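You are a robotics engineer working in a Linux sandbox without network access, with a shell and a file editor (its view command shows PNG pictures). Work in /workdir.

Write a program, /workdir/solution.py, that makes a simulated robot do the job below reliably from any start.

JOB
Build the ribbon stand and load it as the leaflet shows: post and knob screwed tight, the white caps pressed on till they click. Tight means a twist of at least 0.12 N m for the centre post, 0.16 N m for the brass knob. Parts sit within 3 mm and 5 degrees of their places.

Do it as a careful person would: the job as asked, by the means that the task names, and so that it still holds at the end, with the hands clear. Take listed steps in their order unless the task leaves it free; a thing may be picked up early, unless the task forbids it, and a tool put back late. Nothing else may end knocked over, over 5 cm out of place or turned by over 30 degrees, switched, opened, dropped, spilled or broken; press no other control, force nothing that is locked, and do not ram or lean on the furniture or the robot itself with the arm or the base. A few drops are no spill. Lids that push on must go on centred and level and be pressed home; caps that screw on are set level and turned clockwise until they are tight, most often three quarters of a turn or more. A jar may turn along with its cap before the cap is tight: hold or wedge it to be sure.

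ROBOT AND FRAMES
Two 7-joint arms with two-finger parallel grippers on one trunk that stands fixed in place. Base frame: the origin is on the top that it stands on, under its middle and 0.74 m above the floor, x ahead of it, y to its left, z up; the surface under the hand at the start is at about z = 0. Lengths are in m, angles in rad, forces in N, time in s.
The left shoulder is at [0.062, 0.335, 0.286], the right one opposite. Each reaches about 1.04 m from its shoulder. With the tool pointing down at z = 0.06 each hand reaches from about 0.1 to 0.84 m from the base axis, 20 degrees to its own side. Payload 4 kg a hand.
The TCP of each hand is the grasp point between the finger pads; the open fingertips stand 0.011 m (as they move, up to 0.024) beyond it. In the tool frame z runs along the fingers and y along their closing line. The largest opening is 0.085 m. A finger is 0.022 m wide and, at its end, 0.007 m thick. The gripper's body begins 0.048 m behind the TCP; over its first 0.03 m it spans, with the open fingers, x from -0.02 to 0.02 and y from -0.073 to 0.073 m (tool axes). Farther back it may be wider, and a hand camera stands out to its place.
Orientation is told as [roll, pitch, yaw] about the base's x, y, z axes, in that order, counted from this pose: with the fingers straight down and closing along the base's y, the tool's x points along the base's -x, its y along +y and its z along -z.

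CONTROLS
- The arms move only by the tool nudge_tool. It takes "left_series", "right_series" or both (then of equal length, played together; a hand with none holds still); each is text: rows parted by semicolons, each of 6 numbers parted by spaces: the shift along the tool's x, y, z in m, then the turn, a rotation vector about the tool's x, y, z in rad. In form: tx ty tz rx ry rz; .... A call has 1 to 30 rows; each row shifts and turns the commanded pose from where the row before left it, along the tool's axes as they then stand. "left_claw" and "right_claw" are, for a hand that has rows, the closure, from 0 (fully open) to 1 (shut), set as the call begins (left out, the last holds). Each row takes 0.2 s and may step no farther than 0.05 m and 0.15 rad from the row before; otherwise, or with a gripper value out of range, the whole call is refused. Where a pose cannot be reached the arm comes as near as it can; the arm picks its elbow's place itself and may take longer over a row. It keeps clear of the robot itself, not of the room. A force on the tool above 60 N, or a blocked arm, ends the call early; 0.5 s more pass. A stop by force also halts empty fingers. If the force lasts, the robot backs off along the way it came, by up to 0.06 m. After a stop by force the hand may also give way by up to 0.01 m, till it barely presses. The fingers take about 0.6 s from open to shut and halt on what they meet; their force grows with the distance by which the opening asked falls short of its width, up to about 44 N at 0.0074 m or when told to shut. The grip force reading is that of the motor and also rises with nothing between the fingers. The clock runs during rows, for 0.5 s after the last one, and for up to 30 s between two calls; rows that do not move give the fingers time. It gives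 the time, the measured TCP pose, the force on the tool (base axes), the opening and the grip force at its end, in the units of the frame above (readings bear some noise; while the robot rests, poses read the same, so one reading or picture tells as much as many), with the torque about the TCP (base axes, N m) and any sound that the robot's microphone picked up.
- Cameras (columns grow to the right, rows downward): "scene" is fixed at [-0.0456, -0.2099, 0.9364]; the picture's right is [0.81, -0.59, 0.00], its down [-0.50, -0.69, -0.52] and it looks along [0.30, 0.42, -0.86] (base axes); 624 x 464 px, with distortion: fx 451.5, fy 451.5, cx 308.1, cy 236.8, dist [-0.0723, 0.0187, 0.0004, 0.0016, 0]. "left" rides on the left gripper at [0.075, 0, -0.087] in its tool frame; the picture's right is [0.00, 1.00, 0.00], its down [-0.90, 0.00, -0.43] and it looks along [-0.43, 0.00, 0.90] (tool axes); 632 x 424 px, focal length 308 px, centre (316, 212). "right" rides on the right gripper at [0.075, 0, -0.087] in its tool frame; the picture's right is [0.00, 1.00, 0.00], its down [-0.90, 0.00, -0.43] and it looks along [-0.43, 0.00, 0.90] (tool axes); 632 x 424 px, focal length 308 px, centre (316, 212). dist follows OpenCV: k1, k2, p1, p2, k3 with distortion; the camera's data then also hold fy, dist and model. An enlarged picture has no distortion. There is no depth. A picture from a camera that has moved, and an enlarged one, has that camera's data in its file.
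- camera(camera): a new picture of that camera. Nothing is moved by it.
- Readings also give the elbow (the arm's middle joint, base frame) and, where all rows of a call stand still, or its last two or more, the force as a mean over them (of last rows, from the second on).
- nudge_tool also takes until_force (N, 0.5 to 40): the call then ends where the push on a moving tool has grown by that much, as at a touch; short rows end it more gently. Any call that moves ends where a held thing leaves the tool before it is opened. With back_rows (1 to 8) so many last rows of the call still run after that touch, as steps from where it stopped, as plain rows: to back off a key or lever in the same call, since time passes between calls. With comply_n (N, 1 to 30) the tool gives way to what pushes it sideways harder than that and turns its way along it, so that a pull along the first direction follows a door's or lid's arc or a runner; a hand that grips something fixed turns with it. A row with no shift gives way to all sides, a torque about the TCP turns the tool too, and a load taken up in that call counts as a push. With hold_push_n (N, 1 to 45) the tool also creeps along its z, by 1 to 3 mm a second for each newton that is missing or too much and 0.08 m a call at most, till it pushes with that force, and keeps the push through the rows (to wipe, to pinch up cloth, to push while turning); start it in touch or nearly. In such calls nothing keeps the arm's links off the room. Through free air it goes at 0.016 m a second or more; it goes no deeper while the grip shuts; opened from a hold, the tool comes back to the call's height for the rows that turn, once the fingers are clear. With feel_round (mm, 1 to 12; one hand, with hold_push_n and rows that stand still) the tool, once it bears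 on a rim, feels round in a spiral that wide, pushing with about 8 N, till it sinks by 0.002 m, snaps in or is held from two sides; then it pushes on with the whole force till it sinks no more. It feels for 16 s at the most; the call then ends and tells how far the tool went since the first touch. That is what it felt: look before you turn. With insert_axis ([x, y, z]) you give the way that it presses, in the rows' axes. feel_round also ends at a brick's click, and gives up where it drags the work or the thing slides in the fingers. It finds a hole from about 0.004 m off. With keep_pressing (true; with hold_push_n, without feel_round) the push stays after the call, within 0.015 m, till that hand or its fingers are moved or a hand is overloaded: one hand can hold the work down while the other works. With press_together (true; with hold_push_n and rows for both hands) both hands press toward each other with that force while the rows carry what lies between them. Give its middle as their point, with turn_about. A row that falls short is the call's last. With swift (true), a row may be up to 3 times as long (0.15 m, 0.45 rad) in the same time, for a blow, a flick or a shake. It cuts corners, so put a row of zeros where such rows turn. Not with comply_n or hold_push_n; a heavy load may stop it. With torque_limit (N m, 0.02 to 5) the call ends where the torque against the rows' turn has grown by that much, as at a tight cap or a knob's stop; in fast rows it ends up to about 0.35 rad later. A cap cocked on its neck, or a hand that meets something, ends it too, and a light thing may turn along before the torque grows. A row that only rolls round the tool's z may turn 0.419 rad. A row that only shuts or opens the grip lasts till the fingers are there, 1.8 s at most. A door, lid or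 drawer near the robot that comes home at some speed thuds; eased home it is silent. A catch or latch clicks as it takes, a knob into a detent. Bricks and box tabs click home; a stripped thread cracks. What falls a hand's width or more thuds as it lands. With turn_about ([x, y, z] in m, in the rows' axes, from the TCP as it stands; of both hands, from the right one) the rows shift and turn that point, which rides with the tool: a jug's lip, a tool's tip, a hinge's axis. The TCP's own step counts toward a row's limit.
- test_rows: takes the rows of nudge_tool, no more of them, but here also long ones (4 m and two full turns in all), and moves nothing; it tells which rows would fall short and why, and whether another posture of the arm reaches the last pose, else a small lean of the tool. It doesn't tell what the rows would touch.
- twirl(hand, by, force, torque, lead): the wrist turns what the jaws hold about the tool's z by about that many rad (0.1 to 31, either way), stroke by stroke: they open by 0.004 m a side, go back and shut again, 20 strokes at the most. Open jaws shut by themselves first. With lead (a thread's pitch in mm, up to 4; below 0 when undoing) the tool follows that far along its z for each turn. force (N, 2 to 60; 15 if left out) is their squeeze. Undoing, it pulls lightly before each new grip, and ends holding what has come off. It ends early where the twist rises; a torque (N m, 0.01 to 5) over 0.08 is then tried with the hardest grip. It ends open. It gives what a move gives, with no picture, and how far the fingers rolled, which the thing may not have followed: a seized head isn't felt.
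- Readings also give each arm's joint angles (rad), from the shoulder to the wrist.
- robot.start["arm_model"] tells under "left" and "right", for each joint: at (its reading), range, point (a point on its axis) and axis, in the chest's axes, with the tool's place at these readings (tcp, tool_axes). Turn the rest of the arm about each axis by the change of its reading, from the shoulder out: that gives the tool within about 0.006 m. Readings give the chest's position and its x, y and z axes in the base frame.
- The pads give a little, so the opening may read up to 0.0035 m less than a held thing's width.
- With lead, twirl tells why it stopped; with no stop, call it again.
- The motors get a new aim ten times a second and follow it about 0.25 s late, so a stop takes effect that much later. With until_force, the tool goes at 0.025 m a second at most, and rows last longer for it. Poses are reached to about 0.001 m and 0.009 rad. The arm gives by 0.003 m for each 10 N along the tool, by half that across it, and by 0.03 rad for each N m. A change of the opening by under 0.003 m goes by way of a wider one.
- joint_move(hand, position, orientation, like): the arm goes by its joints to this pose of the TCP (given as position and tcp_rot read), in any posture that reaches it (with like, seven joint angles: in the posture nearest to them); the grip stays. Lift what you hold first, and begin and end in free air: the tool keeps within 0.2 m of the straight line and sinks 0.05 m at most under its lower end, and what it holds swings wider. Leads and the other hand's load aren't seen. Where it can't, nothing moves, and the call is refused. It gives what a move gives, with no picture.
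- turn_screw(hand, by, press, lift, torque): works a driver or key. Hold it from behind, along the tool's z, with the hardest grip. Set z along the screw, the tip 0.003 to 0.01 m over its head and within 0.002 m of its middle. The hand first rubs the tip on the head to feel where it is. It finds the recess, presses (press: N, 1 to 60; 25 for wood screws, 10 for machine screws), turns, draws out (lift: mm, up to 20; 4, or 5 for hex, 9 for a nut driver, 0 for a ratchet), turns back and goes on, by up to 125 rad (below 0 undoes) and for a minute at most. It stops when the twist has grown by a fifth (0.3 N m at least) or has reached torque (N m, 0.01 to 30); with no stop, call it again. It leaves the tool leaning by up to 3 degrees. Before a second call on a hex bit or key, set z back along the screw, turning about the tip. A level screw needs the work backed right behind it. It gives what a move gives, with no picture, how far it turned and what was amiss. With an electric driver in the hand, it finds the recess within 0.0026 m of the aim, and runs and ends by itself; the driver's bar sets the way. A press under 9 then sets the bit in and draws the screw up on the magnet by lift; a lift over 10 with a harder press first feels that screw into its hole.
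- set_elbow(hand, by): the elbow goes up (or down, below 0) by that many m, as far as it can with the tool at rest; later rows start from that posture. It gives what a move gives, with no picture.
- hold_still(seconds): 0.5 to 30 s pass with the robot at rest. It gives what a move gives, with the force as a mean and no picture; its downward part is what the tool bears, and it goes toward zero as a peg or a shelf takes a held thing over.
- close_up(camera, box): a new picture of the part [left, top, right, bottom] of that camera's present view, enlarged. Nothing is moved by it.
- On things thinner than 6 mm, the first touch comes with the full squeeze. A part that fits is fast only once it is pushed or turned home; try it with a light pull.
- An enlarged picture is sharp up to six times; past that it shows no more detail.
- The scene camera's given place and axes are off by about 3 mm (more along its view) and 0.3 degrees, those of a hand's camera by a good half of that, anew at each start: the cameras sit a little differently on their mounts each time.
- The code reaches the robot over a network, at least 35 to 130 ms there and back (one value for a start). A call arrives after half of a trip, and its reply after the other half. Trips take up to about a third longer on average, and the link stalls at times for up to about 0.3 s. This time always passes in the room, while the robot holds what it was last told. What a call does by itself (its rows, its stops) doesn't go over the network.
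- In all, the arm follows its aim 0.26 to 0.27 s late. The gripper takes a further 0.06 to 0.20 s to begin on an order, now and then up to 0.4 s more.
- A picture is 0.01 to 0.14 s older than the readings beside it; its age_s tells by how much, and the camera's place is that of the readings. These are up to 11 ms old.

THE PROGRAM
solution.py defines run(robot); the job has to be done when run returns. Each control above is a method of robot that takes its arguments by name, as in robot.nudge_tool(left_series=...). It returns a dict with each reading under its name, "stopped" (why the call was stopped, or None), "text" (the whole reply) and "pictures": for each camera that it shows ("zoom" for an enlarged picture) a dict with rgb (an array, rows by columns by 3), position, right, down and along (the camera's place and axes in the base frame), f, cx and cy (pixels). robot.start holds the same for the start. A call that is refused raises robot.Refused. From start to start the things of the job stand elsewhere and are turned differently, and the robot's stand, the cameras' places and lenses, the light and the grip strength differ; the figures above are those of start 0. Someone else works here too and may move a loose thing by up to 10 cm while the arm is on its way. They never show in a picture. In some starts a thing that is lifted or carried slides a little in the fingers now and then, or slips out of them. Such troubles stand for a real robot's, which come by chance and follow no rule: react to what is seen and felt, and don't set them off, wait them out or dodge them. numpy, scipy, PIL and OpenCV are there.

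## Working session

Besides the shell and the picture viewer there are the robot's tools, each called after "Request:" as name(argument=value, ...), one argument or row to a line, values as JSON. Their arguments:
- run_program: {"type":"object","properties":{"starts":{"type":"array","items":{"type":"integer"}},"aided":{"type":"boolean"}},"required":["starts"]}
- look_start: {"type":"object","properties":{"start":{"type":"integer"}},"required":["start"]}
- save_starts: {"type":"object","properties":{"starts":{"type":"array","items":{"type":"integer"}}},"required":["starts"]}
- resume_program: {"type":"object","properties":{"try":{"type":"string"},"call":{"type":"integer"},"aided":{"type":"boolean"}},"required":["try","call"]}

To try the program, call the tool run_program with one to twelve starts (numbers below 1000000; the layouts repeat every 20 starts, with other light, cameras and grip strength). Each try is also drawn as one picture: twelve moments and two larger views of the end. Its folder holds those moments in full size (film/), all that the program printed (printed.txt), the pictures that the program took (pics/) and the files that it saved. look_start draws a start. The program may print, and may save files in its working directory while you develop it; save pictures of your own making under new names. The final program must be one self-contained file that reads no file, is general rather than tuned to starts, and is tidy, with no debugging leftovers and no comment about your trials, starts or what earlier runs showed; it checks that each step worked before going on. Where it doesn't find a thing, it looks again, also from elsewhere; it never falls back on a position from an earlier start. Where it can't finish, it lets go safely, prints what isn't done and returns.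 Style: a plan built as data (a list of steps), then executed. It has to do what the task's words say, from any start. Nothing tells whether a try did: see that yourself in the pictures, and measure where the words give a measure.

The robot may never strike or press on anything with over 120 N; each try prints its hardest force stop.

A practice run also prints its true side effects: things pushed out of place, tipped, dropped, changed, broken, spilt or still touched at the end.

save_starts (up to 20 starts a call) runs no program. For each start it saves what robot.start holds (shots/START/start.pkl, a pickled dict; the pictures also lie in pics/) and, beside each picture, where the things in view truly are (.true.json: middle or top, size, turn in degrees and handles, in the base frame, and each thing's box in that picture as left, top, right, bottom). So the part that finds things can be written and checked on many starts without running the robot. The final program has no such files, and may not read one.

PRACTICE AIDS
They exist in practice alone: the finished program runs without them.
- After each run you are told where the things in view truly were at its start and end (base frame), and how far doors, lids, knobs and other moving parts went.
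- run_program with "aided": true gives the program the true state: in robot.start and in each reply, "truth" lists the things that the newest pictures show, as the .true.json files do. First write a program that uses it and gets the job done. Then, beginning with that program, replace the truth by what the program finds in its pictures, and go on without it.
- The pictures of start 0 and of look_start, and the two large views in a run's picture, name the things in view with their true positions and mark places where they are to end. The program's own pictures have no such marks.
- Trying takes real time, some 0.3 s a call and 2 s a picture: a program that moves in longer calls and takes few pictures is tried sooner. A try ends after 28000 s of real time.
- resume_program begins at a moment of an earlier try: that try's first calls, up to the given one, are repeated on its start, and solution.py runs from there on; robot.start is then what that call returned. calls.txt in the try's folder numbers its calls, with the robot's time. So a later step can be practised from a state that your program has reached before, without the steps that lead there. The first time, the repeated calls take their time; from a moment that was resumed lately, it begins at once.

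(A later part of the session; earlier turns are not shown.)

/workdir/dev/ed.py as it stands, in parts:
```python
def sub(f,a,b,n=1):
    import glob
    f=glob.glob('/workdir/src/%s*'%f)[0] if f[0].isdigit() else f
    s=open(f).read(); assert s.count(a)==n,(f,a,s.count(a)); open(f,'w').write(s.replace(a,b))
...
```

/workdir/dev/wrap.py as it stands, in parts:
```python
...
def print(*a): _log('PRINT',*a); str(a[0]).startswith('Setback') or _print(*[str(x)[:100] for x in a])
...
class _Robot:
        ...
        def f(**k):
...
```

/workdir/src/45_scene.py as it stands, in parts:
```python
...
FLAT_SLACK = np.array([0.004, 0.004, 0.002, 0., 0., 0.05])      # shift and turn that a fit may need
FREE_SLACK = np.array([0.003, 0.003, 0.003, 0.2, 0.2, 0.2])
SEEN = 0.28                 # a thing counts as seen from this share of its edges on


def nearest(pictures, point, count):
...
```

```bash
cd /workdir && cat src/50* src/55* src/60*
```

```text
# ---------------------------------------------------------------- the arms

UPPER_ARM, FOREARM, HAND_LENGTH = 0.4208, 0.3143, 0.3095
STEADY = 0.6                # seconds for the hand to come to rest before a picture
HIGHEST = 0.3               # the TCP stays at or below this height


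class Arm:
    def __init__(self, robot, side):
        self.robot, self.side, self.sign = robot, side, 1 if side == 'left' else -1
        self.reply = robot.start
        chest = Pose(np.array(robot.start['chest position']), np.array(robot.start['chest axes']).T)
        first, second = robot.start['arm_model'][side]['point'][:2]
        self.shoulder = chest.world(at_height(first, second[2]))
        self.lens = Lens(np.full(3, 150, np.float32))
        self.part = self.held = None        # what it holds, and that part's pose in the tool's frame
        self.clicked = False

    def reading(self, name):
        return np.array(self.reply[f'{self.side}_{name}'], float)

    @property
    def pose(self):
        return Pose(self.reading('position'), Rotation.from_euler('xyz', self.reading('tcp_rot')).as_matrix() @ DOWN)

    @property
    def width(self):
        return round(float(self.reading('gripper_width')), 3)

    def balls(self):
        hand = hand_balls(self.width)
        return hand if self.part is None else np.r_[hand, self.part.balls(self.held)]

    def rest(self, middle):
        """Where it waits, out of the way of work around this y."""
        aside = np.clip(middle - 0.6 - self.shoulder[1], 0.24 * self.sign, 0.24)
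        return Pose(at_height(self.shoulder, 0.28) + 0.32 * toward(np.arcsin(aside / 0.32)), attitude(0.))

    def joints(self, pose, roll_limit=2.75):
        """Joint angles that give this pose with the elbow up, or None where that would be strained."""
        wrist = pose.world([0, 0, -HAND_LENGTH]) - self.shoulder
        reach, swing = np.linalg.norm(wrist), heading_of(wrist)
        if not 0.255 < reach < 0.715 or abs(swing) > 2.2:
            return None
        elbow = np.arccos((reach ** 2 - UPPER_ARM ** 2 - FOREARM ** 2) / (2 * UPPER_ARM * FOREARM))
        lift = np.arccos(wrist[2] / reach) - np.arctan2(FOREARM * np.sin(elbow), UPPER_ARM + FOREARM * np.cos(elbow))
        hand = (turn(UP * swing) @ turn([0, lift + elbow, 0])).T @ pose.R
        twist, bend, roll = heading_of(hand[:, 2]), np.arccos(min(hand[2, 2], 1)), -heading_of(hand[2])
        if not 0.35 < bend < 1.95 or abs(twist) > 1.9 or abs(roll) > roll_limit:
            return None
        return np.array([-self.sign * swing, lift, 0, elbow, self.sign * twist, bend, self.sign * roll])

    def strain(self, pose):
        """A cost for working near the arm's limits; infinite beyond them."""
        joints = self.joints(pose)
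        return np.inf if joints is None else 0.1 * (joints[6] / 2.75) ** 4 + 0.3 * max(0, 1 - joints[3])

    # -- moving

    def call(self, control, **arguments):
        """Runs a control; returns why it was stopped, if it was."""
        try:
            self.reply = getattr(self.robot, control)(**arguments)
        except self.robot.Refused as refusal:
            raise Mishap(f'the robot refused a move ({refusal})') from refusal
        self.clicked |= any(sound in str(self.reply.get('heard')) for sound in ('snap', 'click'))
        if self.part is not None and self.width < self.part.kind.width - 0.007:
            lost, self.part, self.held = self.part, None, None
            lost.pose, lost.last_seen = None, self.pose.p
            raise Mishap(f'the {lost.name} slipped out of the fingers')
        return self.reply['stopped']

    def send(self, rows, width=None, **options):
        if width is not None:
            options[self.side + '_claw'] = float(np.clip(1 - width / OPEN, 0, 1))
        for first in range(0, len(rows), 30):
            series = ';'.join(' '.join(f'{x:.6f}' for x in row) for row in rows[first:first + 30])
            stopped = self.call('nudge_tool', **{self.side + '_series': series}, **options)
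            if stopped:
                return stopped
        return None

    def follow(self, poses, width=None):
        """Moves through free air, in straight lines from pose to pose."""
        rows, last = [], self.pose
        for pose in poses:
            shift, spin = pose.p - last.p, rotvec_of(last.R.T @ pose.R)
            count = int(max(np.linalg.norm(shift) / 0.045, np.linalg.norm(spin) / 0.145)) + 1
            rows += [np.r_[shift @ last.R @ turn(spin * i / count), spin] / count for i in range(count)]
            last = pose
        stopped = self.send(rows, width)
        if stopped or np.linalg.norm(self.pose.p - last.p) > 0.015:
            raise Mishap(stopped or 'the hand fell short of its aim')

    def shift(self, by):
        self.follow([self.pose.shifted(by)])

    def settle(self, goal, point=(0, 0, 0)):
        """Brings a point of the tool's frame to where it is at the goal, closely as seen from above."""
        if np.linalg.norm(rotvec_of(self.pose.R.T @ goal.R)) > 0.01:
            self.follow([goal])
        for _ in range(4):
            error = goal.world(point) - self.pose.world(point)
            if np.hypot(*error[:2]) < 0.0007 and abs(error[2]) < 0.002:
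                break
            self.shift(error if np.linalg.norm(error) > 0.002 else 0.7 * at_height(error, 0))

    def lower(self, depth, force, step=0.0015):
        """Goes straight down; tells whether it touched something on the way."""
        count = int(max(depth, 0) / step) + 1
        row = np.r_[-UP @ self.pose.R * depth / count, 0, 0, 0]
        return bool(self.send([row] * count, until_force=force))

    def set_fingers(self, width):
        self.send([np.zeros(6)], width)

    def swing_to(self, pose, like=None):
        """Goes by the joints, into the plain posture that joints() describes or one like the given."""
        like = self.joints(pose, np.pi) if like is None else like
        self.call('joint_move', hand=self.side, position=pose.p.tolist(), like=like.tolist(),
                  orientation=Rotation.from_matrix(pose.R @ DOWN).as_euler('xyz').tolist())

    def untwist(self, pose):
        """Brings an upper arm that has wandered round back, in steps so small that the hand stays at the pose."""
        now = self.reading('joint angles')
        for like in np.linspace(now, self.joints(pose, np.pi), int(abs(now[2]) / 0.5) + 1)[1:]:
            self.swing_to(pose, like)

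    def route(self, goal, blocks, balls):
        """Poses that lead to the goal, no higher than is needed to clear the blocks; or None."""
        start = self.pose
        ends = [np.array([0.3, pose.p[1], pose.p[2]]) for pose in (start, goal)]
        spin = wrapped(goal.heading - start.heading)
        for via, by in product(([], ends[:1], ends[1:], ends), (spin, spin - np.copysign(2 * np.pi, spin))):
            poses = self.lifted(self.track(start, via, goal, by), blocks, balls)
            if poses:
                return poses + [goal]
        return None

    @staticmethod
    def track(start, via, goal, by):
        """Closely spaced poses from start to goal, with the heading changing by that angle."""
        corners = np.array([start.p, *via, goal.p])
        gone = np.r_[0, np.cumsum(apart(corners[1:], corners[:-1]) + 1e-6)]
        tip = rotvec_of(start.R.T @ turn(-UP * by) @ goal.R)
        count = int(max(gone[-1] / 0.025, np.hypot(by, np.linalg.norm(tip)) / 0.13)) + 2
        return [Pose(np.array([np.interp(t * gone[-1], gone, axis) for axis in corners.T]),
                     turn(UP * by * t) @ start.R @ turn(tip * t)) for t in np.linspace(0, 1, count)]

    def lifted(self, poses, blocks, balls):
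        """The same poses, each raised until it is clear and within reach; None if one cannot be."""
        margin = np.minimum.reduce([gaps(end.shifted(0.03 * UP), balls, blocks) - 0.004
                                    for end in (poses[0], poses[-1])]).clip(max=0.018)
        roll, heights = self.reading('joint angles')[6], []
        for pose in poses:
            for z in np.arange(pose.p[2], max(HIGHEST, pose.p[2]) + 0.005, 0.01):
                raised = Pose(at_height(pose.p, z), pose.R)
                joints = self.joints(raised, np.pi)
                if joints is not None and (gaps(raised, balls, blocks) >= margin).all():
                    break
            else:
                return None
            before, roll = roll, roll + wrapped(joints[6] - roll)
            if heights and abs(roll) > max(2.85, abs(before) + 0.02):
                return None
            heights.append(z)
        places = np.array([pose.p for pose in poses])
        steps_off = np.abs(np.subtract.outer(range(len(poses)), range(len(poses))))
        sloped = (np.array(heights) - 0.02 * steps_off).max(1)
        hilltop = np.minimum(np.maximum.accumulate(sloped), np.maximum.accumulate(sloped[::-1])[::-1])
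        return [Pose(at_height(place, z), pose.R) for place, z, pose in zip(places, hilltop, poses)]

    # -- looking

    def picture(self, data):
        return Picture(data, self.lens, [self.pose.world(block) for block in finger_blocks(self.width)])

    def look(self):
        self.call('hold_still', seconds=STEADY)
        return self.picture(self.robot.camera(camera=self.side)['pictures'][self.side])

    def zoom(self, points, border):
        """An enlarged picture of these points with a border round them."""
        self.call('hold_still', seconds=STEADY)
        first = self.robot.start['pictures'][self.side]
        size = np.array(first['rgb'].shape[1::-1])
        seen = self.pose.carrying(CAMERA).local(points)
        depth = np.maximum(seen[:, 2:], 0.04)
        low, high = (size / 2 + first['f'] * (seen[:, :2] + side * border) / depth for side in (-1, 1))
        box = np.r_[np.clip(low.min(0), 0, size - 40), np.clip(high.max(0), 40, size)]
        data = self.robot.close_up(camera=self.side, box=box.astype(int).tolist())['pictures']['zoom']
        shrink = min(1., 4500 * depth.mean() / data['f'])
        rgb = cv2.resize(np.asarray(data['rgb'], np.uint8), None, fx=shrink, fy=shrink, interpolation=cv2.INTER_AREA)
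        return self.picture({**data, 'rgb': rgb, **{key: data[key] * shrink for key in ('f', 'cx', 'cy')}})


# ---------------------------------------------------------------- choosing grasps

SPINS = np.arange(24) * np.pi / 12
LEANS = (0., 0.2, -0.2, 0.35, -0.35, 0.52, -0.52, 0.65, -0.65, 0.785, -0.785)
FINGER_ROOM = 0.011         # by how much the fingers open wider than a part


class Grasp(NamedTuple):
    cost: float
    arm: Arm
    pose: Pose              # of the hand
    held: Pose              # of the part, in the tool's frame
    put_down: float = None  # the tilt at which the part must be put down for a better grasp


def slant_of(held):
    """The hand's lean once the part that it holds is upright."""
    return np.arctan2(held.R[0, 2], -held.R[2, 2])


def opening_for(part):
    return round(part.kind.width + FINGER_ROOM, 3)


def hand_on(part, lying, R, floor, put_down):
    """The pose of a hand with axes R on the part, the part's pose in it, and the length that the pads hold."""
    shape, axis = part.shape, lying.R[:, 2]
    grip = lying.world([0.027 * (shape is PLATE), 0, part.kind.grip - shape.height / 2])
    squaring = turn(np.cross(R[:, 1], axis) * (axis @ R[:, 1]))
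    squared = Pose(grip + squaring @ (lying.p - grip), squaring @ lying.R)
    floors = [(UP, floor + 0.002)]
    if put_down is not None:
        up = R @ attitude(0., slant_of(Pose(grip, R.T @ squared.R)) + put_down)[2]
        floors.append((up, squared.p @ up - half_height(shape, up @ squared.R) + 0.001))
    tip = grip + 0.007 * R[:, 2]
    for up, level in floors:
        tip = tip + up * max(0, level + 0.011 * abs(R[:, 0] @ up) - tip @ up)
    stout = shape.levels[shape.radii > 0.85 * shape.radius] - squared.local(grip)[2]
    x, _, z = Pose(tip, R).local(grip + np.arange(stout.min(), stout.max(), 0.0005)[:, None] * squared.R[:, 2]).T
    pose = Pose(tip - fingertip(part.kind.width) * R[:, 2], R)
    return pose, pose.inverse().carrying(squared), 0.0005 * ((np.abs(x) < 0.011) & (z < 0)).sum()


def grasps(arm, part, blocks, put_down=None):
    """The ways to take the part so that it can be mounted, or else be put down at that tilt."""
    axis, found = part.pose.R[:, 2], []
    if part.shape is PLATE:
        arms = [Pose(part.pose.p, part.pose.R @ turn(UP * a)) for a in RING_HEADINGS.values()]
        ways = [(lying, heading_of(lying.R[:, 0]) + flip) for lying in arms for flip in (0, np.pi)]
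    else:
        ways = [(part.pose, heading_of(axis) + spin) for spin in SPINS]
    for lying, heading in ways:
        tilt = np.arctan2(-axis @ toward(heading), axis[2])
        askew = abs(axis @ toward(heading + np.pi / 2))
        for lean in (tilt, *LEANS[int(abs(tilt) < 0.05):]):
            lean = lean * (abs(lean) > 0.05)
            after = abs(wrapped(lean - tilt + (put_down or 0)))
            if askew > 0.5 or abs(lean) > 0.8 or after > (part.kind.slant if put_down is None else 0.85):
                continue
            for floor in (0, MAT_TOP, floor_under(part.pose.p, blocks)):
                pose, held, hold = hand_on(part, lying, attitude(heading, lean), floor, put_down)
                cost = arm.strain(pose) + arm.strain(pose.shifted(0.05 * UP)) if hold > 0.0035 else np.inf
                if cost < np.inf:
                    cost += crowding(pose, hand_balls(opening_for(part)), blocks)
                if cost < np.inf:
                    cost += (0.5 * (abs(lean) + after) + 5 * max(0, askew - 0.04) + 60 * max(0, 0.012 - hold)
                             + 0.04 * abs(wrapped(heading - arm.pose.heading))
                             + sum(2 * (pose.R[:, 1] @ bad.R[:, 1]) ** 6 for bad in part.spoilt if apart(bad.p, pose.p) < 0.02))
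                    found.append(Grasp(cost, arm, pose, held, put_down))
                    break
    return sorted(found, key=lambda grasp: grasp.cost)


def best_placing(arm, part, held, targets, rise, blocks, heading):
    """(cost, hand's pose) for the easiest of the part's target poses, each given with a cost of its own."""
    best = np.inf, None
    for cost, target in targets:
        pose = target.carrying(held.inverse())
        cost += 0.04 * abs(wrapped(pose.heading - heading))
        if cost < best[0]:
            cost += arm.strain(pose) + arm.strain(pose.shifted(rise * UP))
        if cost < best[0]:
            cost += crowding(pose, hand_balls(opening_for(part)), blocks)
        if cost < best[0]:
            best = cost, pose
    return best


# ---------------------------------------------------------------- getting about and looking

class Looker:
    """Moves the hands about the table, one at a time, and finds things with their cameras."""

    def __init__(self, robot):
        self.arms = self.left, self.right = Arm(robot, 'left'), Arm(robot, 'right')
        self.scene = Scene([arm.shoulder for arm in self.arms])
        self.middle = (self.left.pose.p[1] + self.right.pose.p[1]) / 2      # the y of the workplace
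        self.arm = None         # the arm at work; the other one is at rest

    def blocks(self, arm, without=None):
        other = self.right if arm is self.left else self.left
        span = (other.rest(self.middle).p - other.shoulder) / 2
        middle = other.shoulder + span
        return np.r_[self.scene.blocks(without), [Block(*middle[:2], 2., 0.11, heading_of(span), np.hypot(*span[:2]))]]

    def use(self, arm):
        if self.arm not in (arm, None):
            self.travel(self.arm.rest(self.middle))
        self.arm = arm

    def travel(self, goal, width=None):
        """Moves clear of everything; the fingers narrow to width on the way, or widen to it at the end."""
        arm = self.arm
        route = arm.route(goal, self.blocks(arm, arm.part), arm.balls())
        if route is None:
            raise NoWay('there is no free way for the hand')
        widen = width is not None and width > arm.width + 0.002
        arm.follow(route, None if widen else width)
        if widen:
            arm.set_fingers(width)

    def viewpoints(self, arm, point, depth, earlier=(), heading=None):
        """Yields (cost, pose) for an open hand that sees the point from that depth, and from a new side."""
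        heading = arm.pose.heading if heading is None else heading
        blocks, hiding, options = self.blocks(arm), self.sight_blocks(arm, point), []
        for spin, lean, x, y, back in product(wrapped(SPINS[::2]), (0, 0.4, -0.4), (0.01, 0.06), (0.07, -0.07),
                                              (0, 0.05, 0.1, 0.15)):
            R = attitude(heading + spin, lean)
            pose = Pose(point - R @ [x, y, depth + back], R)
            way = unit(pose.world(CAMERA.p) - point)
            alike = sum(max(0, way @ unit(picture.camera.p - point) - 0.8) for picture in earlier)
            options.append((0.2 * abs(spin) + 0.5 * abs(lean) + 4 * back + 6 * alike + 3 * max(0, 0.8 - way[2])
                            + 0.3 * np.linalg.norm(pose.p - arm.reading('position')), pose))
        for cost, pose in sorted(options, key=lambda option: option[0]):
            if (pose.p[2] <= HIGHEST and arm.joints(pose, 2.6) is not None
                    and gaps(pose, hand_balls(OPEN), blocks).min() > 0.025
                    and in_sight(pose.world(CAMERA.p), point + 0.005 * UP, hiding)):
                yield cost, pose

    def sight_blocks(self, arm, point):
        """What could hide a thing at this point, grown so that all of a small thing stays in view."""
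        blocks = self.blocks(arm)
        away = distances(at_height(point, 0), blocks)[0]
        blocks[:, 3] += np.clip(away - 0.015, 0, 0.012)
        return blocks[away > 0.002]

    def choose_eye(self, point, depth):
        """Changes to the other arm where that sees the point much better."""
        def cost(arm):
            return next(self.viewpoints(arm, point, depth), [np.inf])[0] + 0.4 * (arm is not self.arm)

        if cost(self.arm) > 0.7:
            self.use(min(sorted(self.arms, key=lambda arm: arm is not self.arm), key=cost))

    def go_and_see(self, point, depth, earlier=(), heading=None):
        for _, pose in islice(self.viewpoints(self.arm, point, depth, earlier, heading), 6):
            with suppress(NoWay):
                self.travel(pose, OPEN)
                self.arm.untwist(pose)
                return
        raise NoWay('the place cannot be seen')

    # -- the workplace

    def sweep(self, middle, x):
        """Pictures of the whole table from above; both arms end at rest."""
        pictures = []
        for arm in (self.right, self.left):
            for count in range(4):
                y = middle + 0.14 * (arm.sign * count - (arm is self.right))
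                pose = Pose(np.array([x, y, HIGHEST]), attitude(np.pi / 2))
                if arm.joints(pose, 3.) is None:
                    continue
                if abs(wrapped(arm.pose.heading - pose.heading)) > 0.1:
                    arm.swing_to(pose)
                else:
                    arm.follow([pose])
                pictures.append(arm.look())
            arm.follow([arm.rest(self.middle)])
        return pictures

    def survey(self):
        pictures = []
        for x, offset in ((0.32, 0.), (0.38, -0.04), (0.26, 0.05)):
            pictures += self.sweep(self.middle + offset, x)
            for arm in self.arms:
                arm.lens.balance([picture for picture in pictures if picture.lens is arm.lens])
            try:
                self.scene.find_fixtures(pictures, [TopView(picture) for picture in pictures])
                break
            except Mishap as mishap:
                print(f'Looking again, as {mishap}.')
        else:
            raise Mishap('the workplace was not recognised')
        self.middle = self.scene.base.p[1]
        for arm in (self.right, self.left):
            self.use(arm)
            self.calibrate()
        views = [TopView(picture) for picture in pictures]
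        self.scene.find_parts(pictures, views)
        self.scene.find_clutter(views)

    def take_stock(self):
        """Makes sure of the parts that were not seen, or are hard to tell, from high up."""
        for part in self.scene.parts:
            if part.pose is None or part.shape is CAP:
                with suppress(Mishap):
                    self.locate(part)

    def calibrate(self):
        """Learns how the camera sits on the hand, and just where the base is, from all round the base."""
        arm, rough, pictures = self.arm, self.scene.base, []
        outward = heading_of(rough.p - arm.shoulder)
        for spin, depth in ((-2.2, 0.09), (-0.8, 0.2), (0.6, 0.09), (2., 0.17)):
            self.go_and_see(rough.p, depth, pictures, outward - arm.sign * spin)
            pictures.append(arm.look())

        def base_for(x):
            arm.lens.error = Pose(0.002 * x[:3], turn(0.004 * x[3:6]))
            return Pose(rough.p + [*0.005 * x[6:8], 0], turn(UP * 0.02 * x[8]) @ rough.R)

        def misfits(x):
            return np.concatenate([0.3 * x] + [o.misfit(base_for(x), *e) / 0.0003 for o, e in zip(outlines, edges)])

        x = np.zeros(9)
        poses = [best_fit(BASE, [rough], [p], grid(0.001, 0.007, 0.007, 0.004), 0.0007, FLAT_SLACK).pose
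                 for p in pictures]
        for reach in (0.001, 0.001, 0.0007):
            outlines = [Outline(BASE, pose, picture) for pose, picture in zip(poses, pictures)]
            edges = [outline.nearest_edges(reach) for outline in outlines]
            x = least_squares(misfits, x, loss='soft_l1').x
            poses = [base_for(x)] * len(pictures)
        self.scene.base = base_for(x)

    def check_base(self):
        """Follows the base, which stands loose, from a hand that is over it."""
        base = self.scene.base
        picture = self.arm.zoom(circle(BASE_RADIUS, base.p), 0.005)
        fit = best_fit(BASE, [base], [picture], grid(0.001, 0.004, 0.004), 0.0007, LEVEL_SLACK)
        if fit.share < BASE_SEEN:
            guesses = turned(base.p, heading_of(base.R[:, 0]) + np.arange(-1, 1.01, 0.08))
            fit = best_fit(BASE, guesses, [self.arm.look()], grid(0.004, 0.11, 0.11), 0.002, LEVEL_SLACK)
        if fit.share >= BASE_SEEN:
            self.scene.move_base(fit.pose)

    # -- single parts

    def inspect(self, part, guesses, spread):
        """The best fit near these guesses in close pictures from two sides, or None."""
        point, pictures = guesses[0].p, []
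        depth = 0.06 + max(part.shape.height / 2, part.shape.radius) + spread
        ends = np.concatenate([part.ends(guess) for guess in guesses])
        self.choose_eye(point, depth)
        for _ in range(2):
            self.go_and_see(point, depth, pictures)
            pictures.append(self.arm.zoom(ends, part.shape.radius + spread + 0.005))
        shifts = grid(0.0025, spread, spread, 0.005) if spread < 0.02 else grid(0.004, spread, spread)
        rough = best_fit(part.shape, guesses, pictures, shifts, 0.0012 + spread / 100, FREE_SLACK, keep=6)
        pose = refined(part.shape, rough.pose, pictures, FREE_SLACK, 0.001).pose
        shares = [judged(part.shape, pose, [picture]).share for picture in pictures]
        if np.mean(shares) < SEEN or min(shares) < 0.7 * SEEN:
            return None
        return Pose(pose.p, pose.R @ turn([np.pi, 0, 0])) if part.kind.reversible and pose.R[2, 2] < 0 else pose

    def measure(self, part, guesses, spread=0.0125):
        """Looks closely for the part near these guesses; tells whether it is there."""
        part.pose = self.inspect(part, guesses, spread)
        for twin in self.scene.parts:
            if (twin is not part and twin.shape is part.shape and twin.pose is not None and part.pose is not None
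                    and np.linalg.norm(twin.pose.p - part.pose.p) < part.shape.radius):
                part.pose = None
        return part.pose is not None

    def locate(self, part):
        """Finds the part: where it is thought to be, then round there, then all over the table."""
        scene, long = self.scene, part.shape.height > 0.05
        if part.pose is not None:
            part.last_seen = part.pose.p
            standing = long and part.pose.R[2, 2] > 0.9
            if self.measure(part, [part.pose] + ([] if standing else scene.resting_poses(part, part.pose.p))):
                return
        last_seen, tried = scene.base.p if part.last_seen is None else part.last_seen, []
        areas = [np.array([x, self.middle + y, 0.02]) for x in (0.15, 0.45) for y in np.arange(-0.55, 0.4, 0.18)]
        for area in [at_height(last_seen, 0.02)] + sorted(areas, key=lambda a: apart(a, last_seen)):
            with suppress(NoWay):
                self.choose_eye(area, 0.2)
                self.go_and_see(area, 0.2)
                for place in scene.sightings([TopView(self.arm.look())], part.colour, min(part.shape.radius, 0.03))[:2]:
                    if all(apart(place, other) > 0.01 + 0.03 * long for other in tried):
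                        tried.append(place)
                        if self.measure(part, scene.resting_poses(part, place), 0.06 if long else 0.0175):
                            return
        raise Mishap(f'the {part.name} was not found')
```

```bash
cd /workdir && cat src/65* src/70* dev/wrap.py dev/build.sh dev/vis.py dev/ed.py
```

```text
# ---------------------------------------------------------------- handling parts

ATTEMPTS = 6
GRIP_SLACK = np.array([0.001, 0.0003, 0.0004, 0.01, 0.02, 0.02])       # along and about the tool's axes


class Handler(Looker):
    """Picks parts up, stands them upright and lets go of them."""

    def seat(self, step, part):
        """The part's pose when mounted."""
        return self.scene.base.carrying(Pose(SEATS[step.seat] + UP * (step.foot + part.shape.height / 2), np.eye(3)))

    def mounting(self, arm, step, part, held, heading):
        """(cost, pose) of the hand that has the part on its seat, or as near as the peg lets it."""
        seat = self.seat(step, part)
        if part.shape is PLATE:
            spins = heading_of(seat.R[:, 0]) + SPINS[::8]
        else:
            spins = heading_of(attitude(heading, slant_of(held)) @ held.R[:, 0]) + SPINS
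        targets = [(0., pose) for pose in turned(seat.p, spins)]
        if step.how == 'slide_on':
            lift = step.entry - step.foot - part.shape.height / 2 - held.p[2] - 0.042
            targets += [(1.5, pose) for pose in turned(seat.p + UP * lift, spins) if lift > 0]
        return best_placing(arm, part, held, targets, step.entry - step.foot + 0.015, self.blocks(arm, part), heading)

    def putting_down(self, arm, part, held, tilt, heading):
        """(cost, pose) of the hand that rests the part, at that tilt, on a free spot of the mat."""
        blocks = self.blocks(arm, part)
        spots = self.scene.mat.world(grid(0.04, 0.08, 0.32)) * [1, 1, 0] + UP * MAT_TOP
        room = distances(spots, blocks[blocks[:, 2] > 0.015]).min(1)
        costs = 0.1 / room.clip(0.001, 0.15) + np.abs(apart(spots, arm.shoulder) - 0.42)
        R = attitude(0., slant_of(held) + tilt) @ held.R
        lift = UP * half_height(part.shape, R[:, 2])
        targets = [(costs[i], Pose(spots[i] + lift + 0.001 * UP, turn(UP * spin) @ R))
                   for i in costs.argsort()[:8] if room[i] > part.shape.radius + 0.01 for spin in SPINS[::2]]
        return best_placing(arm, part, held, targets, 0.04, blocks, heading)

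    def choose_grasp(self, step, part):
        """The easiest grasp that mounts the part, or else one that brings it nearer to upright."""
        upside_down = part.pose.R[2, 2] < -0.5
        for tilts in ([None], [0.], [np.pi / 2, -np.pi / 2], [np.pi] * int(upside_down)):
            best = Grasp(np.inf, None, None, None)
            for arm, tilt in product(sorted(self.arms, key=lambda arm: arm is not self.arm), tilts):
                change, slants = 0.5 * (arm is not self.arm), set()
                for grasp in grasps(arm, part, self.blocks(arm, part), tilt) if change < best.cost else []:
                    slant = round(slant_of(grasp.held), 1), part.shape is PLATE and grasp.held.p[0] > 0
                    if grasp.cost + change < best.cost and slant not in slants:
                        slants.add(slant)
                        cost, _ = (self.mounting(arm, step, part, grasp.held, grasp.pose.heading) if tilt is None else
                                   self.putting_down(arm, part, grasp.held, tilt, grasp.pose.heading))
                        best = min(best, grasp._replace(cost=grasp.cost + change + cost), key=lambda g: g.cost)
            if best.cost < np.inf:
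                return best
        raise Mishap(f'the hands cannot get at the {part.name}')

    def pick_up(self, part, grasp):
        self.use(grasp.arm)
        arm, spoilt = self.arm, part.spoilt
        part.spoilt += (grasp.pose,)
        over = part.block().top + 0.018 - grasp.pose.world([0, 0, fingertip(part.kind.width)])[2]
        self.travel(grasp.pose.shifted(UP * over), opening_for(part))
        arm.settle(grasp.pose.shifted(UP * (over - 0.004)))
        picture = arm.zoom(part.ends(part.pose), part.shape.radius + 0.01)
        still = refined(part.shape, part.pose, [picture], LEVEL_SLACK, 0.0015)
        if still.share < 0.7 * SEEN or apart(still.pose.p, part.pose.p) > 0.0025:
            part.spoilt = spoilt if part.setbacks < 2 else part.spoilt
            raise Mishap(f'the {part.name} is no longer where it was seen')
        if arm.lower(arm.pose.p[2] - grasp.pose.p[2] - 0.003, 5., 0.004):
            raise Mishap(f'a finger met something beside the {part.name}')
        arm.settle(grasp.pose)
        arm.set_fingers(0.)
        if not -0.005 < arm.width - part.kind.width < 0.003:
            raise Mishap(f'the fingers did not close squarely on the {part.name}')
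        arm.part, arm.held = part, grasp.held.shifted((grasp.pose.p - arm.pose.p) @ arm.pose.R * [1, 0, 1])
        self.lift_clear()
        part.spoilt = ()

    def foot(self):
        """Where the lowest point of the held part is, under the middle of its foot."""
        part, pose = self.arm.part, self.arm.pose.carrying(self.arm.held)
        return at_height(part.ends(pose)[0], pose.p[2] - half_height(part.shape, pose.R[:, 2]))

    def lift_clear(self):
        """Lifts the held part straight off, or out of, whatever is under it."""
        blocks, foot = self.blocks(self.arm, self.arm.part), self.foot()
        beneath = (distances(at_height(foot, 0), blocks)[0] < 0.001) & (blocks[:, 2] < 0.16)
        self.arm.shift(UP * max(0., blocks[beneath, 2].max() + 0.015 - foot[2]))

    def check_grip(self):
        """Measures how the part sits in the fingers, where it may have sunk or swung."""
        arm, part = self.arm, self.arm.part
        picture = arm.zoom(part.ends(arm.pose.carrying(arm.held)), part.shape.radius + 0.012)
        expected, pads = arm.pose.carrying(arm.held), arm.pose.world([0, 0, 0.01])
        swung = [Pose(pads + R @ (expected.p - pads), R @ expected.R)
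                 for R in turn(np.outer(np.arange(-0.3, 0.31, 0.02), arm.pose.R[:, 1]))]
        still = refined(part.shape, expected, [picture], GRIP_SLACK, 0.001, arm.pose.R)
        slid = best_fit(part.shape, swung, [picture], grid(0.0007, z=0.012), 0.0005, GRIP_SLACK, arm.pose.R)
        arm.held = arm.pose.inverse().carrying((slid if slid.share > still.share + 0.07 else still).pose)

    def let_go(self):
        arm, part = self.arm, self.arm.part
        part.pose = arm.pose.carrying(arm.held)
        arm.part = arm.held = None
        arm.set_fingers(opening_for(part))

    def withdraw(self, part):
        """Raises the open fingers until they are above the part."""
        arm = self.arm
        arm.shift(UP * (part.block().top + 0.02 - arm.pose.world([0, 0, fingertip(arm.width)])[2]))

    def put_down(self, tilts):
        """Rests the held part on the mat, at the first of these tilts that is possible."""
        arm, part = self.arm, self.arm.part
        self.check_grip()
        poses = (self.putting_down(arm, part, arm.held, tilt, arm.pose.heading)[1] for tilt in tilts)
        pose = next((pose for pose in poses if pose is not None), None)
        if pose is None:
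            raise Mishap('there is no free spot on the mat')
        self.travel(pose.shifted(0.02 * UP))
        arm.lower(0.026, 2.5, 0.0012)
        self.let_go()
        self.withdraw(part)

    def fetch(self, step, part):
        """Ends with the located part in a hand, held so that it can be mounted."""
        for _ in range(ATTEMPTS):
            grasp = self.choose_grasp(step, part)
            self.pick_up(part, grasp)
            if grasp.put_down is None:
                return
            self.put_down([grasp.put_down])
            self.locate(part)
        raise Mishap(f'the {part.name} could not be stood upright')

    def free_hand(self):
        """After a mishap: puts down what the hand holds, or else opens and raises it."""
        arm = self.arm
        with suppress(Mishap):
            arm.call('hold_still', seconds=1.)      # shows whether the part is still there
        if arm.part is not None:
            self.lift_clear()
            self.put_down([0., np.pi / 2, -np.pi / 2, np.pi])
        else:
            if arm.reading('grip_force') > 3:
                arm.set_fingers(min(OPEN, arm.width + FINGER_ROOM))
            arm.shift(UP * np.clip(HIGHEST - arm.pose.p[2], 0, 0.07))


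# ---------------------------------------------------------------- doing the job

def likeliest(misses):
    """The offset from a seat at which a part is most likely to go in, after misses at these offsets."""
    offsets = grid(0.0003, 0.004, 0.004)
    chance = np.exp(-apart(offsets, 0 * UP) / 0.001)
    for miss in misses:
        chance *= 1 - 0.85 * np.exp(-(apart(offsets, miss) / 0.0011) ** 4)
    return offsets[chance.argmax()]


class Job(Handler):
    def engage(self, step, short_by):
        """Lowers the held part onto its seat, by touch, until its foot is at most short_by from its end."""
        arm, part, entry, misses = self.arm, self.arm.part, BASE_TOP + step.entry, []

        def lined_up(height):
            """The hand's pose with the foot at this height over the seat, the foot in it, and its lowest height."""
            _, seated = self.mounting(arm, step, part, arm.held, arm.pose.heading)
            if seated is None:
                raise Mishap(f'the {part.name} sits too crooked in the fingers')
            foot = part.ends(arm.held)[0]
            return seated.shifted(UP * (height - seated.world(foot)[2])), foot, seated.world(foot)[2]

        self.travel(lined_up(entry + 0.02)[0])
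        for _ in range(4):
            self.check_base()
            self.check_grip()
            above = lined_up(entry + 0.004)[0]
            if apart(above.p, arm.pose.p) > 0.006 or abs(wrapped(above.heading - arm.pose.heading)) > 0.1:
                self.travel(above.shifted(0.016 * UP))
            height, allowed = entry + 0.004, len(misses) + 3
            while len(misses) < allowed:
                pose, foot, lowest = lined_up(height)
                arm.settle(pose.shifted(likeliest(misses) * (height > entry - 0.03)), foot)
                far = height - lowest > 0.03
                if far:
                    touched = arm.lower(min(height - lowest - 0.007, max(height - entry + 0.032, entry - height)), 3., 0.003)
                else:
                    touched = arm.lower(height - lowest + 0.003 * (lowest < BASE_TOP + step.foot + 0.001), 3.)
                if not far and self.foot()[2] < lowest + short_by:
                    return
                if touched or not far:
                    misses.append(self.foot() - self.seat(step, part).p)
                    arm.shift(UP * np.clip(entry + 0.004 - self.foot()[2], 0.003, 0.014))
                height = self.foot()[2]
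            self.lift_clear()
        raise Mishap(f'the {part.name} does not go onto its seat')

    def set_on(self, step, part, short_by):
        """Fetches the part and lets go of it on its seat; the fingers stay round it."""
        self.fetch(step, part)
        self.engage(step, short_by)
        self.let_go()

    def is_set_on(self, step, part):
        """Whether the part is on its seat, even if not yet home."""
        return (apart(part.pose.p, self.seat(step, part).p) < 0.005 and part.pose.R[2, 2] > 0.97
                and BASE_TOP + step.foot - 0.004 < part.ends(part.pose)[0, 2] < BASE_TOP + step.entry - 0.002)

    def reach_over(self, part, height, width):
        """Brings an empty hand straight down over a part that is set on, until its fingertips are at that height."""
        place = at_height(part.pose.p, height + fingertip(width))
        poses = [Pose(place, attitude(self.arm.pose.heading + spin)) for spin in sorted(wrapped(SPINS), key=abs)]
        blocks = self.blocks(self.arm, part)
        pose = min(poses, key=lambda pose: self.arm.strain(pose) + crowding(pose, hand_balls(width), blocks))
        above = pose.shifted(UP * max(0.01, part.block().top + 0.015 - height))
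        self.travel(above, width)
        self.arm.settle(above)
        if self.arm.lower(self.arm.pose.p[2] - place[2], 5., 0.003):
            raise Mishap(f'a finger met something beside the {part.name}')

    # -- the ways of mounting that PLAN names

    def push_home(self, step, part):
        self.set_on(step, part, 0.005)
        self.withdraw(part)

    def slide_on(self, step, part):
        self.set_on(step, part, 0.005)
        self.withdraw(part)

    def click_on(self, step, part):
        for arm in self.arms:
            arm.clicked = False
        if not self.is_set_on(step, part):
            self.fetch(step, part)
            self.engage(step, 0.006)
            if not self.arm.clicked:
                self.arm.lower(0.008, 6., 0.001)
            self.let_go()
            self.withdraw(part)
        if not self.arm.clicked:
            self.reach_over(part, part.block().top + 0.005, 0.)
            self.arm.lower(0.018, 14., 0.001)
            self.withdraw(part)

    def screw_on(self, step, part):
        if self.is_set_on(step, part):
            self.reach_over(part, part.ends(part.pose)[0, 2] + part.kind.grip - 0.007, opening_for(part))
        else:
            self.set_on(step, part, step.entry - step.foot - 0.0028)
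        arm, stopped = self.arm, None
        arm.settle(Pose(at_height(self.scene.base.p, arm.pose.p[2]), attitude(arm.pose.heading)))
        for _ in range(4):
            stopped = stopped or arm.call('twirl', hand=arm.side, by=31., force=20., torque=step.torque, lead=THREAD_PITCH)
        self.withdraw(part)
        if 'rose to the torque' not in str(stopped):
            raise Mishap(f'the {part.name} did not come tight ({stopped})')

    # -- steps

    def confirm(self, step, part):
        """Looks whether the part sits in its place."""
        seat = part.pose = self.seat(step, part)
        if not self.measure(part, [seat], 0.005):
            part.pose = seat
            raise Mishap(f'the {part.name} is not seen in its place')
        off = part.pose.p - seat.p
        if np.hypot(*off[:2]) > 0.0024 + 0.003 * bool(step.torque) or abs(off[2]) > 0.0022 or part.pose.R[2, 2] < np.cos(0.075):
            raise Mishap(f'the {part.name} does not sit right')
        part.mounted = True

    def carry_out(self, step):
        alike = [p for p in self.scene.parts if p.name == f'{step.colour} {step.kind}' and not p.mounted]
        for attempt in range(ATTEMPTS + len(alike)):
            part = min(alike, key=lambda p: (p.pose is None or not self.is_set_on(step, p), p.setbacks // 2))
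            try:
                if attempt:
                    self.free_hand()
                self.locate(part)
                getattr(self, step.how)(step, part)
                self.confirm(step, part)
                return
            except Mishap as mishap:
                part.setbacks += 1
                print(f'Setback: {mishap}.')
        raise Mishap(f'the {part.name} could not be mounted')

    def leave(self):
        """Ends with the hands empty and clear of everything."""
        if self.arm is None:
            return
        with suppress(Mishap):
            self.free_hand()
        with suppress(Mishap):
            if self.arm.part is not None:
                part = self.arm.part
                self.arm.lower(self.foot()[2], 2.5, 0.003)
                self.let_go()
                self.withdraw(part)
        with suppress(Mishap):
            self.travel(self.arm.rest(self.middle))


def run(robot):
    job, steps = Job(robot), list(PLAN)
    try:
        job.survey()
        job.take_stock()
        while steps:
            job.carry_out(steps[0])
            steps.pop(0)
        print('The ribbon stand is built and loaded.')
    except Mishap as mishap:
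        print(f'Stopping, as {mishap}. Not mounted: ' + ', '.join(f'{step.colour} {step.kind}' for step in steps) + '.')
    job.leave()

# ======================= DEV WRAPPER (not part of the solution) =======================
import time as _t, pickle as _pk, os as _os, traceback as _tb, sys as _sys
cv2.setNumThreads(1)
np.set_printoptions(precision=4,suppress=True,linewidth=200)
_LOG=open('log.txt','w'); _S={'clock':0,'n':0,'k':0,'depth':0,'job':None,'t0':_t.time()}
def _log(*a): _LOG.write('%4d %6.1f '%(_S['n'],_S['clock'])+' '.join(str(x) for x in a)+'\n'); _LOG.flush()
_print=print
def print(*a): _log('PRINT',*a); str(a[0]).startswith('Setback') or _print(*[str(x)[:100] for x in a])
def _ps(p):
    if p is None: return 'None'
    return '%s ax%s'%(p.p.round(4),p.R[:,2].round(3))
def _hp(p): return 'None' if p is None else '%s h%.2f l%.2f'%(p.p.round(4),wrapped(p.heading),p.lean)
def _pic(p): return dict(rgb=cv2.imencode('.jpg',p.rgb,[cv2.IMWRITE_JPEG_QUALITY,97,cv2.IMWRITE_JPEG_SAMPLING_FACTOR,cv2.IMWRITE_JPEG_SAMPLING_FACTOR_444])[1],f=p.f,centre=p.centre,given=tuple(p.given),error=tuple(p.lens.error),grey=p.lens.grey,clear=cv2.imencode('.png',p.clear)[1])
def _shape(s): return [k for k,v in globals().items() if v is s][0]
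def _true(p):
    T=[np.array(t['centre'])-p for t in _S.get('truth') or [] if 'centre' in t]; d=min(T,key=np.linalg.norm,default=None)
    return '' if d is None or np.linalg.norm(d)>0.02 else 'true-fit %s'%(d*1000).round(1)
def _wrapfit(name):
    f=globals()[name]
    def g(shape,start,pictures,*a,**k):
        _S['depth']+=1
        try: r=f(shape,start,pictures,*a,**k)
        finally: _S['depth']-=1
        fr=_sys._getframe(1); who=fr.f_code.co_name
        if _S['depth']==0 and not who.startswith('find_'):
            who+='<'+fr.f_back.f_code.co_name
            g0=start[0] if isinstance(start,list) else start; _S['k']+=1
            _log('  fit',_S['k'],who,_shape(shape),_ps(r.pose),'share %.2f sup %.3f'%(r.share,r.support),'d',((r.pose.p-g0.p)*1000).round(1),_true(r.pose.p))
            arm=_S['job'].arm
            _FITS.append(dict(k=_S['k'],who=who,shape=_shape(shape),guess=tuple(g0),pose=tuple(r.pose),share=r.share,pics=[_pic(p) for p in pictures],tool=tuple(arm.pose),width=arm.width,step=_S.get('step'),truth=_S.get('truth')))
        return r
    globals()[name]=g
_FITS=[]
for _n in ('best_fit','refined'): _wrapfit(_n)
def _wrap(cls,name,after=None,before=None):
    f=getattr(cls,name)
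    def g(self,*a,**k):
        if before: _log(before(self,*a,**k))
        r=f(self,*a,**k)
        if after: _log(after(self,r,*a,**k))
        return r
    setattr(cls,name,g)
def _state(a): return '%s %s q3 %.1f q7 %.1f'%(a.side[0],_hp(a.pose),*a.reading('joint angles')[[2,6]])
_LAST=99
class _Done(BaseException): pass
def _step(s,step):
  _S['step']=tuple(step); _save(s)
  if sum(p.mounted for p in s.scene.parts)>=_LAST: raise _Done()
  return '=== %s  cpu %.0f real %.0f'%(tuple(step),_t.process_time(),_t.time()-_S['t0'])
_STATES={}
def _save(j):
    _STATES[_S['n']]=dict(step=_S.get('step'),base=tuple(j.scene.base),mat=tuple(j.scene.mat),fixed=[tuple(b) for b in j.scene.fixed],clutter=[tuple(b) for b in j.scene.clutter],parts=[(None if p.pose is None else tuple(p.pose),p.mounted) for p in j.scene.parts],lens=[(a.lens.grey,tuple(a.lens.error)) for a in j.arms],arm=j.arm.side)
_wrap(Job,'carry_out',before=_step)
_wrap(Job,'survey',lambda s,r:'\n'.join('   %s %s'%(p.name,_ps(p.pose)) for p in s.scene.parts)+'\n   blocks %d'%len(s.scene.clutter))
_wrap(Job,'calibrate',lambda s,r:'calib %s %s %s base %s yaw %.4f'%(s.arm.side,s.arm.lens.error.p*1000,rotvec_of(s.arm.lens.error.R)*1000,s.scene.base.p,heading_of(s.scene.base.R[:,0])))
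_wrap(Job,'choose_grasp',lambda s,r,*a:' grasp %s cost %.2f %s held %s slant %.2f put %s'%(r.arm.side,r.cost,_hp(r.pose),r.held.p,slant_of(r.held),r.put_down))
_wrap(Job,'check_grip',lambda s,r,*a:' held now %s'%_ps(s.arm.held),lambda s,*a:' held was %s w %.4f'%(_ps(s.arm.held),s.arm.reading('gripper_width')))
_wrap(Job,'travel',lambda s,r,g,*a,**k:'    travel %s err %s'%(_state(s.arm),((s.arm.pose.p-g.p)*1000).round(1)))
_wrap(Arm,'settle',lambda s,r,g,point=(0,0,0),**k:'    settle err %s rot %s'%(((s.pose.world(point)-g.world(point))*1000).round(1),(rotvec_of(s.pose.R@g.R.T)*1000).round()))
_wrap(Arm,'lower',lambda s,r,*a,**k:'   lower %s -> %s %s F%s foot %s'%(np.round(a,4),r,s.pose.p,s.reading('contact_force'),None if s.part is None else _S['job'].foot()))
_wrap(Arm,'swing_to',lambda s,r,g,*a:'    swing %s err %s'%(_state(s),((s.pose.p-g.p)*1000).round(1)))
_wrap(Job,'inspect',lambda s,r,*a:'   inspect -> %s'%_ps(r))
_wrap(Arm,'set_fingers',lambda s,r,w:'    fingers %.3f -> %.4f %s N F%s %s'%(w,s.reading('gripper_width'),s.reading('grip_force'),s.reading('contact_force'),s.pose.p))
_init=Job.__init__
def _jinit(s,r): _init(s,r); _S['job']=s
Job.__init__=_jinit
class _Robot:
    def __init__(s,r): s._r=r; s.start=r.start; s.Refused=r.Refused
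    def __getattr__(s,name):
        def f(**k):
            _S['n']+=1
            r=getattr(s._r,name)(**k)
            if 'clock' in r: _S['clock']=r['clock']
            if r.get('heard'): _log('HEARD',r['heard'])
            if r.get('stopped') and not ('until_force' in k and 'force on the tool changed' in r['stopped']): _log('STOPPED',name,r['stopped'])
            if name=='twirl': _log('TWIRL',k,r.get('fingers rolled'),r.get('strokes'),r[k['hand']+'_position'],r[k['hand']+'_tcp_rot'])
            if r.get('truth'): _S['truth']=r['truth']
            return r
        return f
def _restore(j):
    st=_pk.load(open(_RESUME[0]+'/states.pkl','rb'))[_RESUME[1]]; _S['n']=_RESUME[1]
    j.scene.base,j.scene.mat=Pose(*st['base']),Pose(*st['mat']); j.scene.fixed=[Block(*b) for b in st['fixed']]; j.scene.clutter=[Block(*b) for b in st['clutter']]
    for p,(pose,m) in zip(j.scene.parts,st['parts']): p.pose,p.mounted=(None if pose is None else Pose(*pose)),m
    for a,(g,e) in zip(j.arms,st['lens']): a.lens.grey,a.lens.error=g,Pose(*e)
    j.arm=getattr(j,st['arm']); j.middle=j.scene.base.p[1]; del PLAN[:sum(p.mounted for p in j.scene.parts)]
_run=run
_RESUME=None
def run(robot):
    if _RESUME: Job.survey=_restore; Job.take_stock=lambda s:None
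    try: _run(_Robot(robot))
    except _Done: pass
    except BaseException: _log(_tb.format_exc()); _print(_tb.format_exc()[-200:])
    finally:
        import resource; _log('END cpu %.0f real %.0f mem %d'%(_t.process_time(),_t.time()-_S['t0'],resource.getrusage(0).ru_maxrss//1024))
        _pk.dump(_FITS,open('fits.pkl','wb')); _pk.dump(_STATES,open('states.pkl','wb'))
#!/bin/bash
# build.sh [final] [extra python line]
cd /workdir
if [ "$1" = final ]; then cat src/*.py > solution.py; else cat src/*.py dev/wrap.py > solution.py; [ -n "$1" ] && echo "$1" >> solution.py; fi
python -c "compile(open('/workdir/solution.py').read(),'s','exec')" && wc -l solution.py
import sys,pickle,glob,time
exec(''.join(open(f).read() for f in sorted(glob.glob('/workdir/src/*.py'))))
sys.path.insert(0,'/workdir/dev')
from util import tile
def survey(f):
    D=pickle.load(open(f,'rb')); L={s:Lens(np.full(3,150,np.float32)) for s in('left','right')}
    P=[Picture(d['pic'],L[d['side']],[Pose(d['p'],d['R']).world(b) for b in finger_blocks(0.085)]) for d in D]
    for l in L.values(): l.balance([p for p in P if p.lens is l])
    T=list({(t['name'],tuple(t['centre'])):t for d in D for t in d['truth']}.values())
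    return P,T
def overlay(shape,pose,pic,size=200,half=None,text=''):
    o=Outline(shape,pose,pic); c=pic.pixels(pose.p); half=(half or 1.3*np.linalg.norm(o.points,axis=1).max())*o.scale; k=size/2/half
    M=np.array([[k,0,size/2-k*c[0]],[0,k,size/2-k*c[1]]]); im=cv2.warpAffine(pic.rgb,M,(size,size),flags=cv2.INTER_CUBIC)
    for q,l in zip(o.pixels*k+M[:,2],o.lengths):
        x,y=np.round(q).astype(int)
        if l>0 and 0<=x<size and 0<=y<size: im[y:y+1+(size>250),x:x+1+(size>250)]=(0,255,0)
    cv2.putText(im,text,(2,11),0,0.38,(255,255,0),1); return im
np.set_printoptions(precision=4,suppress=True,linewidth=180)
def unpic(d):
    p=Picture.__new__(Picture); p.rgb=cv2.imdecode(d['rgb'],-1); p.clear=cv2.imdecode(d['clear'],-1); p.f=d['f']; p.centre=d['centre']; p.given=Pose(*d['given']); p.lens=Lens(d['grey'],Pose(*d['error'])); return p
def rundir(n,s=''): return sorted(glob.glob('/workdir/runs/%03d_start%s'%(n,s if s!='' else '*')))[0]
def fits(n,s=''):
    F=pickle.load(open(rundir(n,s)+'/fits.pkl','rb'))
    for f in F: f['pose']=Pose(*f['pose']); f['guess']=Pose(*f['guess']); f['tool']=Pose(*f['tool']); f['S']=globals()[f['shape']]
    return {f['k']:f for f in F}
def pics(f): return [unpic(d) for d in f['pics']]
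def show(F,ks,size=300,cols=4,half=None):
    tile([overlay(F[k]['S'],F[k]['pose'],p,size,half,'%d %s %.2f'%(k,F[k]['who'][:18],F[k]['share'])) for k in ks for p in pics(F[k])],cols)
def scene_of(n,s='',i=0):
    S=pickle.load(open(rundir(n,s)+'/states.pkl','rb')); st=S[sorted(S)[i]]
    sc=Scene([np.array([0.062,0.335,0.286]),np.array([0.062,-0.335,0.286])]); sc.base,sc.mat=Pose(*st['base']),Pose(*st['mat']); sc.fixed=[Block(*b) for b in st['fixed']]; sc.clutter=[Block(*b) for b in st.get('clutter',[])]
    for p,(pose,m) in zip(sc.parts,st['parts']): p.pose,p.mounted=(None if pose is None else Pose(*pose)),m
    return sc
def sub(f,a,b,n=1):
    import glob
    f=glob.glob('/workdir/src/%s*'%f)[0] if f[0].isdigit() else f
    s=open(f).read(); assert s.count(a)==n,(f,a,s.count(a)); open(f,'w').write(s.replace(a,b))
def func(f,name,new):
    """replace def/class-method 'name' (up to the next def/comment/class at same or lower indent)"""
    import glob,re
    f=glob.glob('/workdir/src/%s*'%f)[0]; L=open(f).read().split('\n')
    idx=[i for i,l in enumerate(L) if re.match(r'\s*(def|class) %s\b'%name,l)]; assert len(idx)==1,(name,idx)
    i=idx[0]; ind=len(L[i])-len(L[i].lstrip()); j=i+1
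    while j<len(L) and (not L[j].strip() or len(L[j])-len(L[j].lstrip())>ind): j+=1
    k=j
    while not L[k-1].strip(): k-=1
    L[i:(k if new else j)]=new.strip('\n').split('\n') if new else []
    open(f,'w').write('\n'.join(L))
```

```bash
cd /workdir && cat > dev/undef.py <<'EOF'
import ast,builtins,sys,symtable
src=''.join(open(f).read() for f in sorted(__import__('glob').glob('/workdir/src/*.py')))
top=symtable.symtable(src,'s','exec')
G={s.get_name() for s in top.get_symbols() if s.is_assigned() or s.is_imported() or s.is_namespace()}
used=set()
def walk(t):
    for s in t.get_symbols():
        n=s.get_name()
        if s.is_referenced() and (s.is_global() or t is top):
            used.add(n)
            if n not in G and not hasattr(builtins,n): print('UNDEFINED',n,'in',t.get_name(),t.get_lineno())
        if t.get_type()=='function' and s.is_local() and not s.is_referenced() and n not in('_','self','.0') and not any(n in [x.get_name() for x in c.get_symbols() if x.is_free()] for c in allc(t)): print('unused local',n,'in',t.get_name())
    for c in t.get_children(): walk(c)
def allc(t):
    for c in t.get_children():
        yield c; yield from allc(c)
walk(top)
print('unused globals',G-used)
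tree=ast.parse(src)
attrs={n.attr for n in ast.walk(tree) if isinstance(n,ast.Attribute)}|{n.value for n in ast.walk(tree) if isinstance(n,ast.Constant) and isinstance(n.value,str)}
meths={f.name for c in ast.walk(tree) if isinstance(c,ast.ClassDef) for f in c.body if isinstance(f,ast.FunctionDef)}
print('unused methods',{m for m in meths-attrs if not m.startswith('__')})
stored={n.attr for n in ast.walk(tree) if isinstance(n,ast.Attribute) and isinstance(n.ctx,ast.Store)}|{t.target.id for c in ast.walk(tree) if isinstance(c,ast.ClassDef) for t in c.body if isinstance(t,ast.AnnAssign)}|{'STEP'}
for n in ast.walk(tree):
    if isinstance(n,ast.Attribute):
        v=n.value; nm=v.id if isinstance(v,ast.Name) else v.attr if isinstance(v,ast.Attribute) else ''
        if nm in('self','arm','part','scene','step','grasp','kind','shape','picture') and n.attr not in meths|stored|{'_replace'}: print('attr?',nm,n.attr,n.lineno)
print('long lines',[i+1 for i,l in enumerate(src.split('\n')) if len(l)>120])
EOF
python - <<'EOF'
import sys; sys.path.insert(0,'dev')
from ed import *
sub('45',"FREE_SLACK = np","LEVEL_SLACK = np.array([0.004, 0.004, 0., 0., 0., 0.05])\nFREE_SLACK = np")
sub('45',"of its edges on\n","of its edges on\nBASE_SEEN = 0.2             # less will do for the base, which is partly hidden\n")
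EOF
python dev/undef.py; dev/build.sh; free -m; df -h /workdir | tail -1; du -sh runs
```

```text
unused local half_x in rectangle
unused local half_y in rectangle
unused local eye in edges
unused local arm in plate_loops
unused local z in lofted
unused local y0 in lofted
unused local y1 in lofted
unused local shape in judged
unused local pose in genexpr
unused local slack in best_fit
unused local axes in best_fit
unused local point in turned
unused local without in blocks
unused local colour in sightings
unused local pictures in find_parts
unused local reach in calibrate
unused local lift in putting_down
unused local pads in check_grip
unused globals {'run'}
unused methods {'lean'}
long lines [641, 709, 713, 1007, 1421, 1489, 1503]
1646 solution.py
               total        used        free      shared  buff/cache   available
Mem:            3984         317        3722          13         138        3667
Swap:              0           0           0
/dev/vda        252G  2.1G   80G   3% /
643M	runs
```

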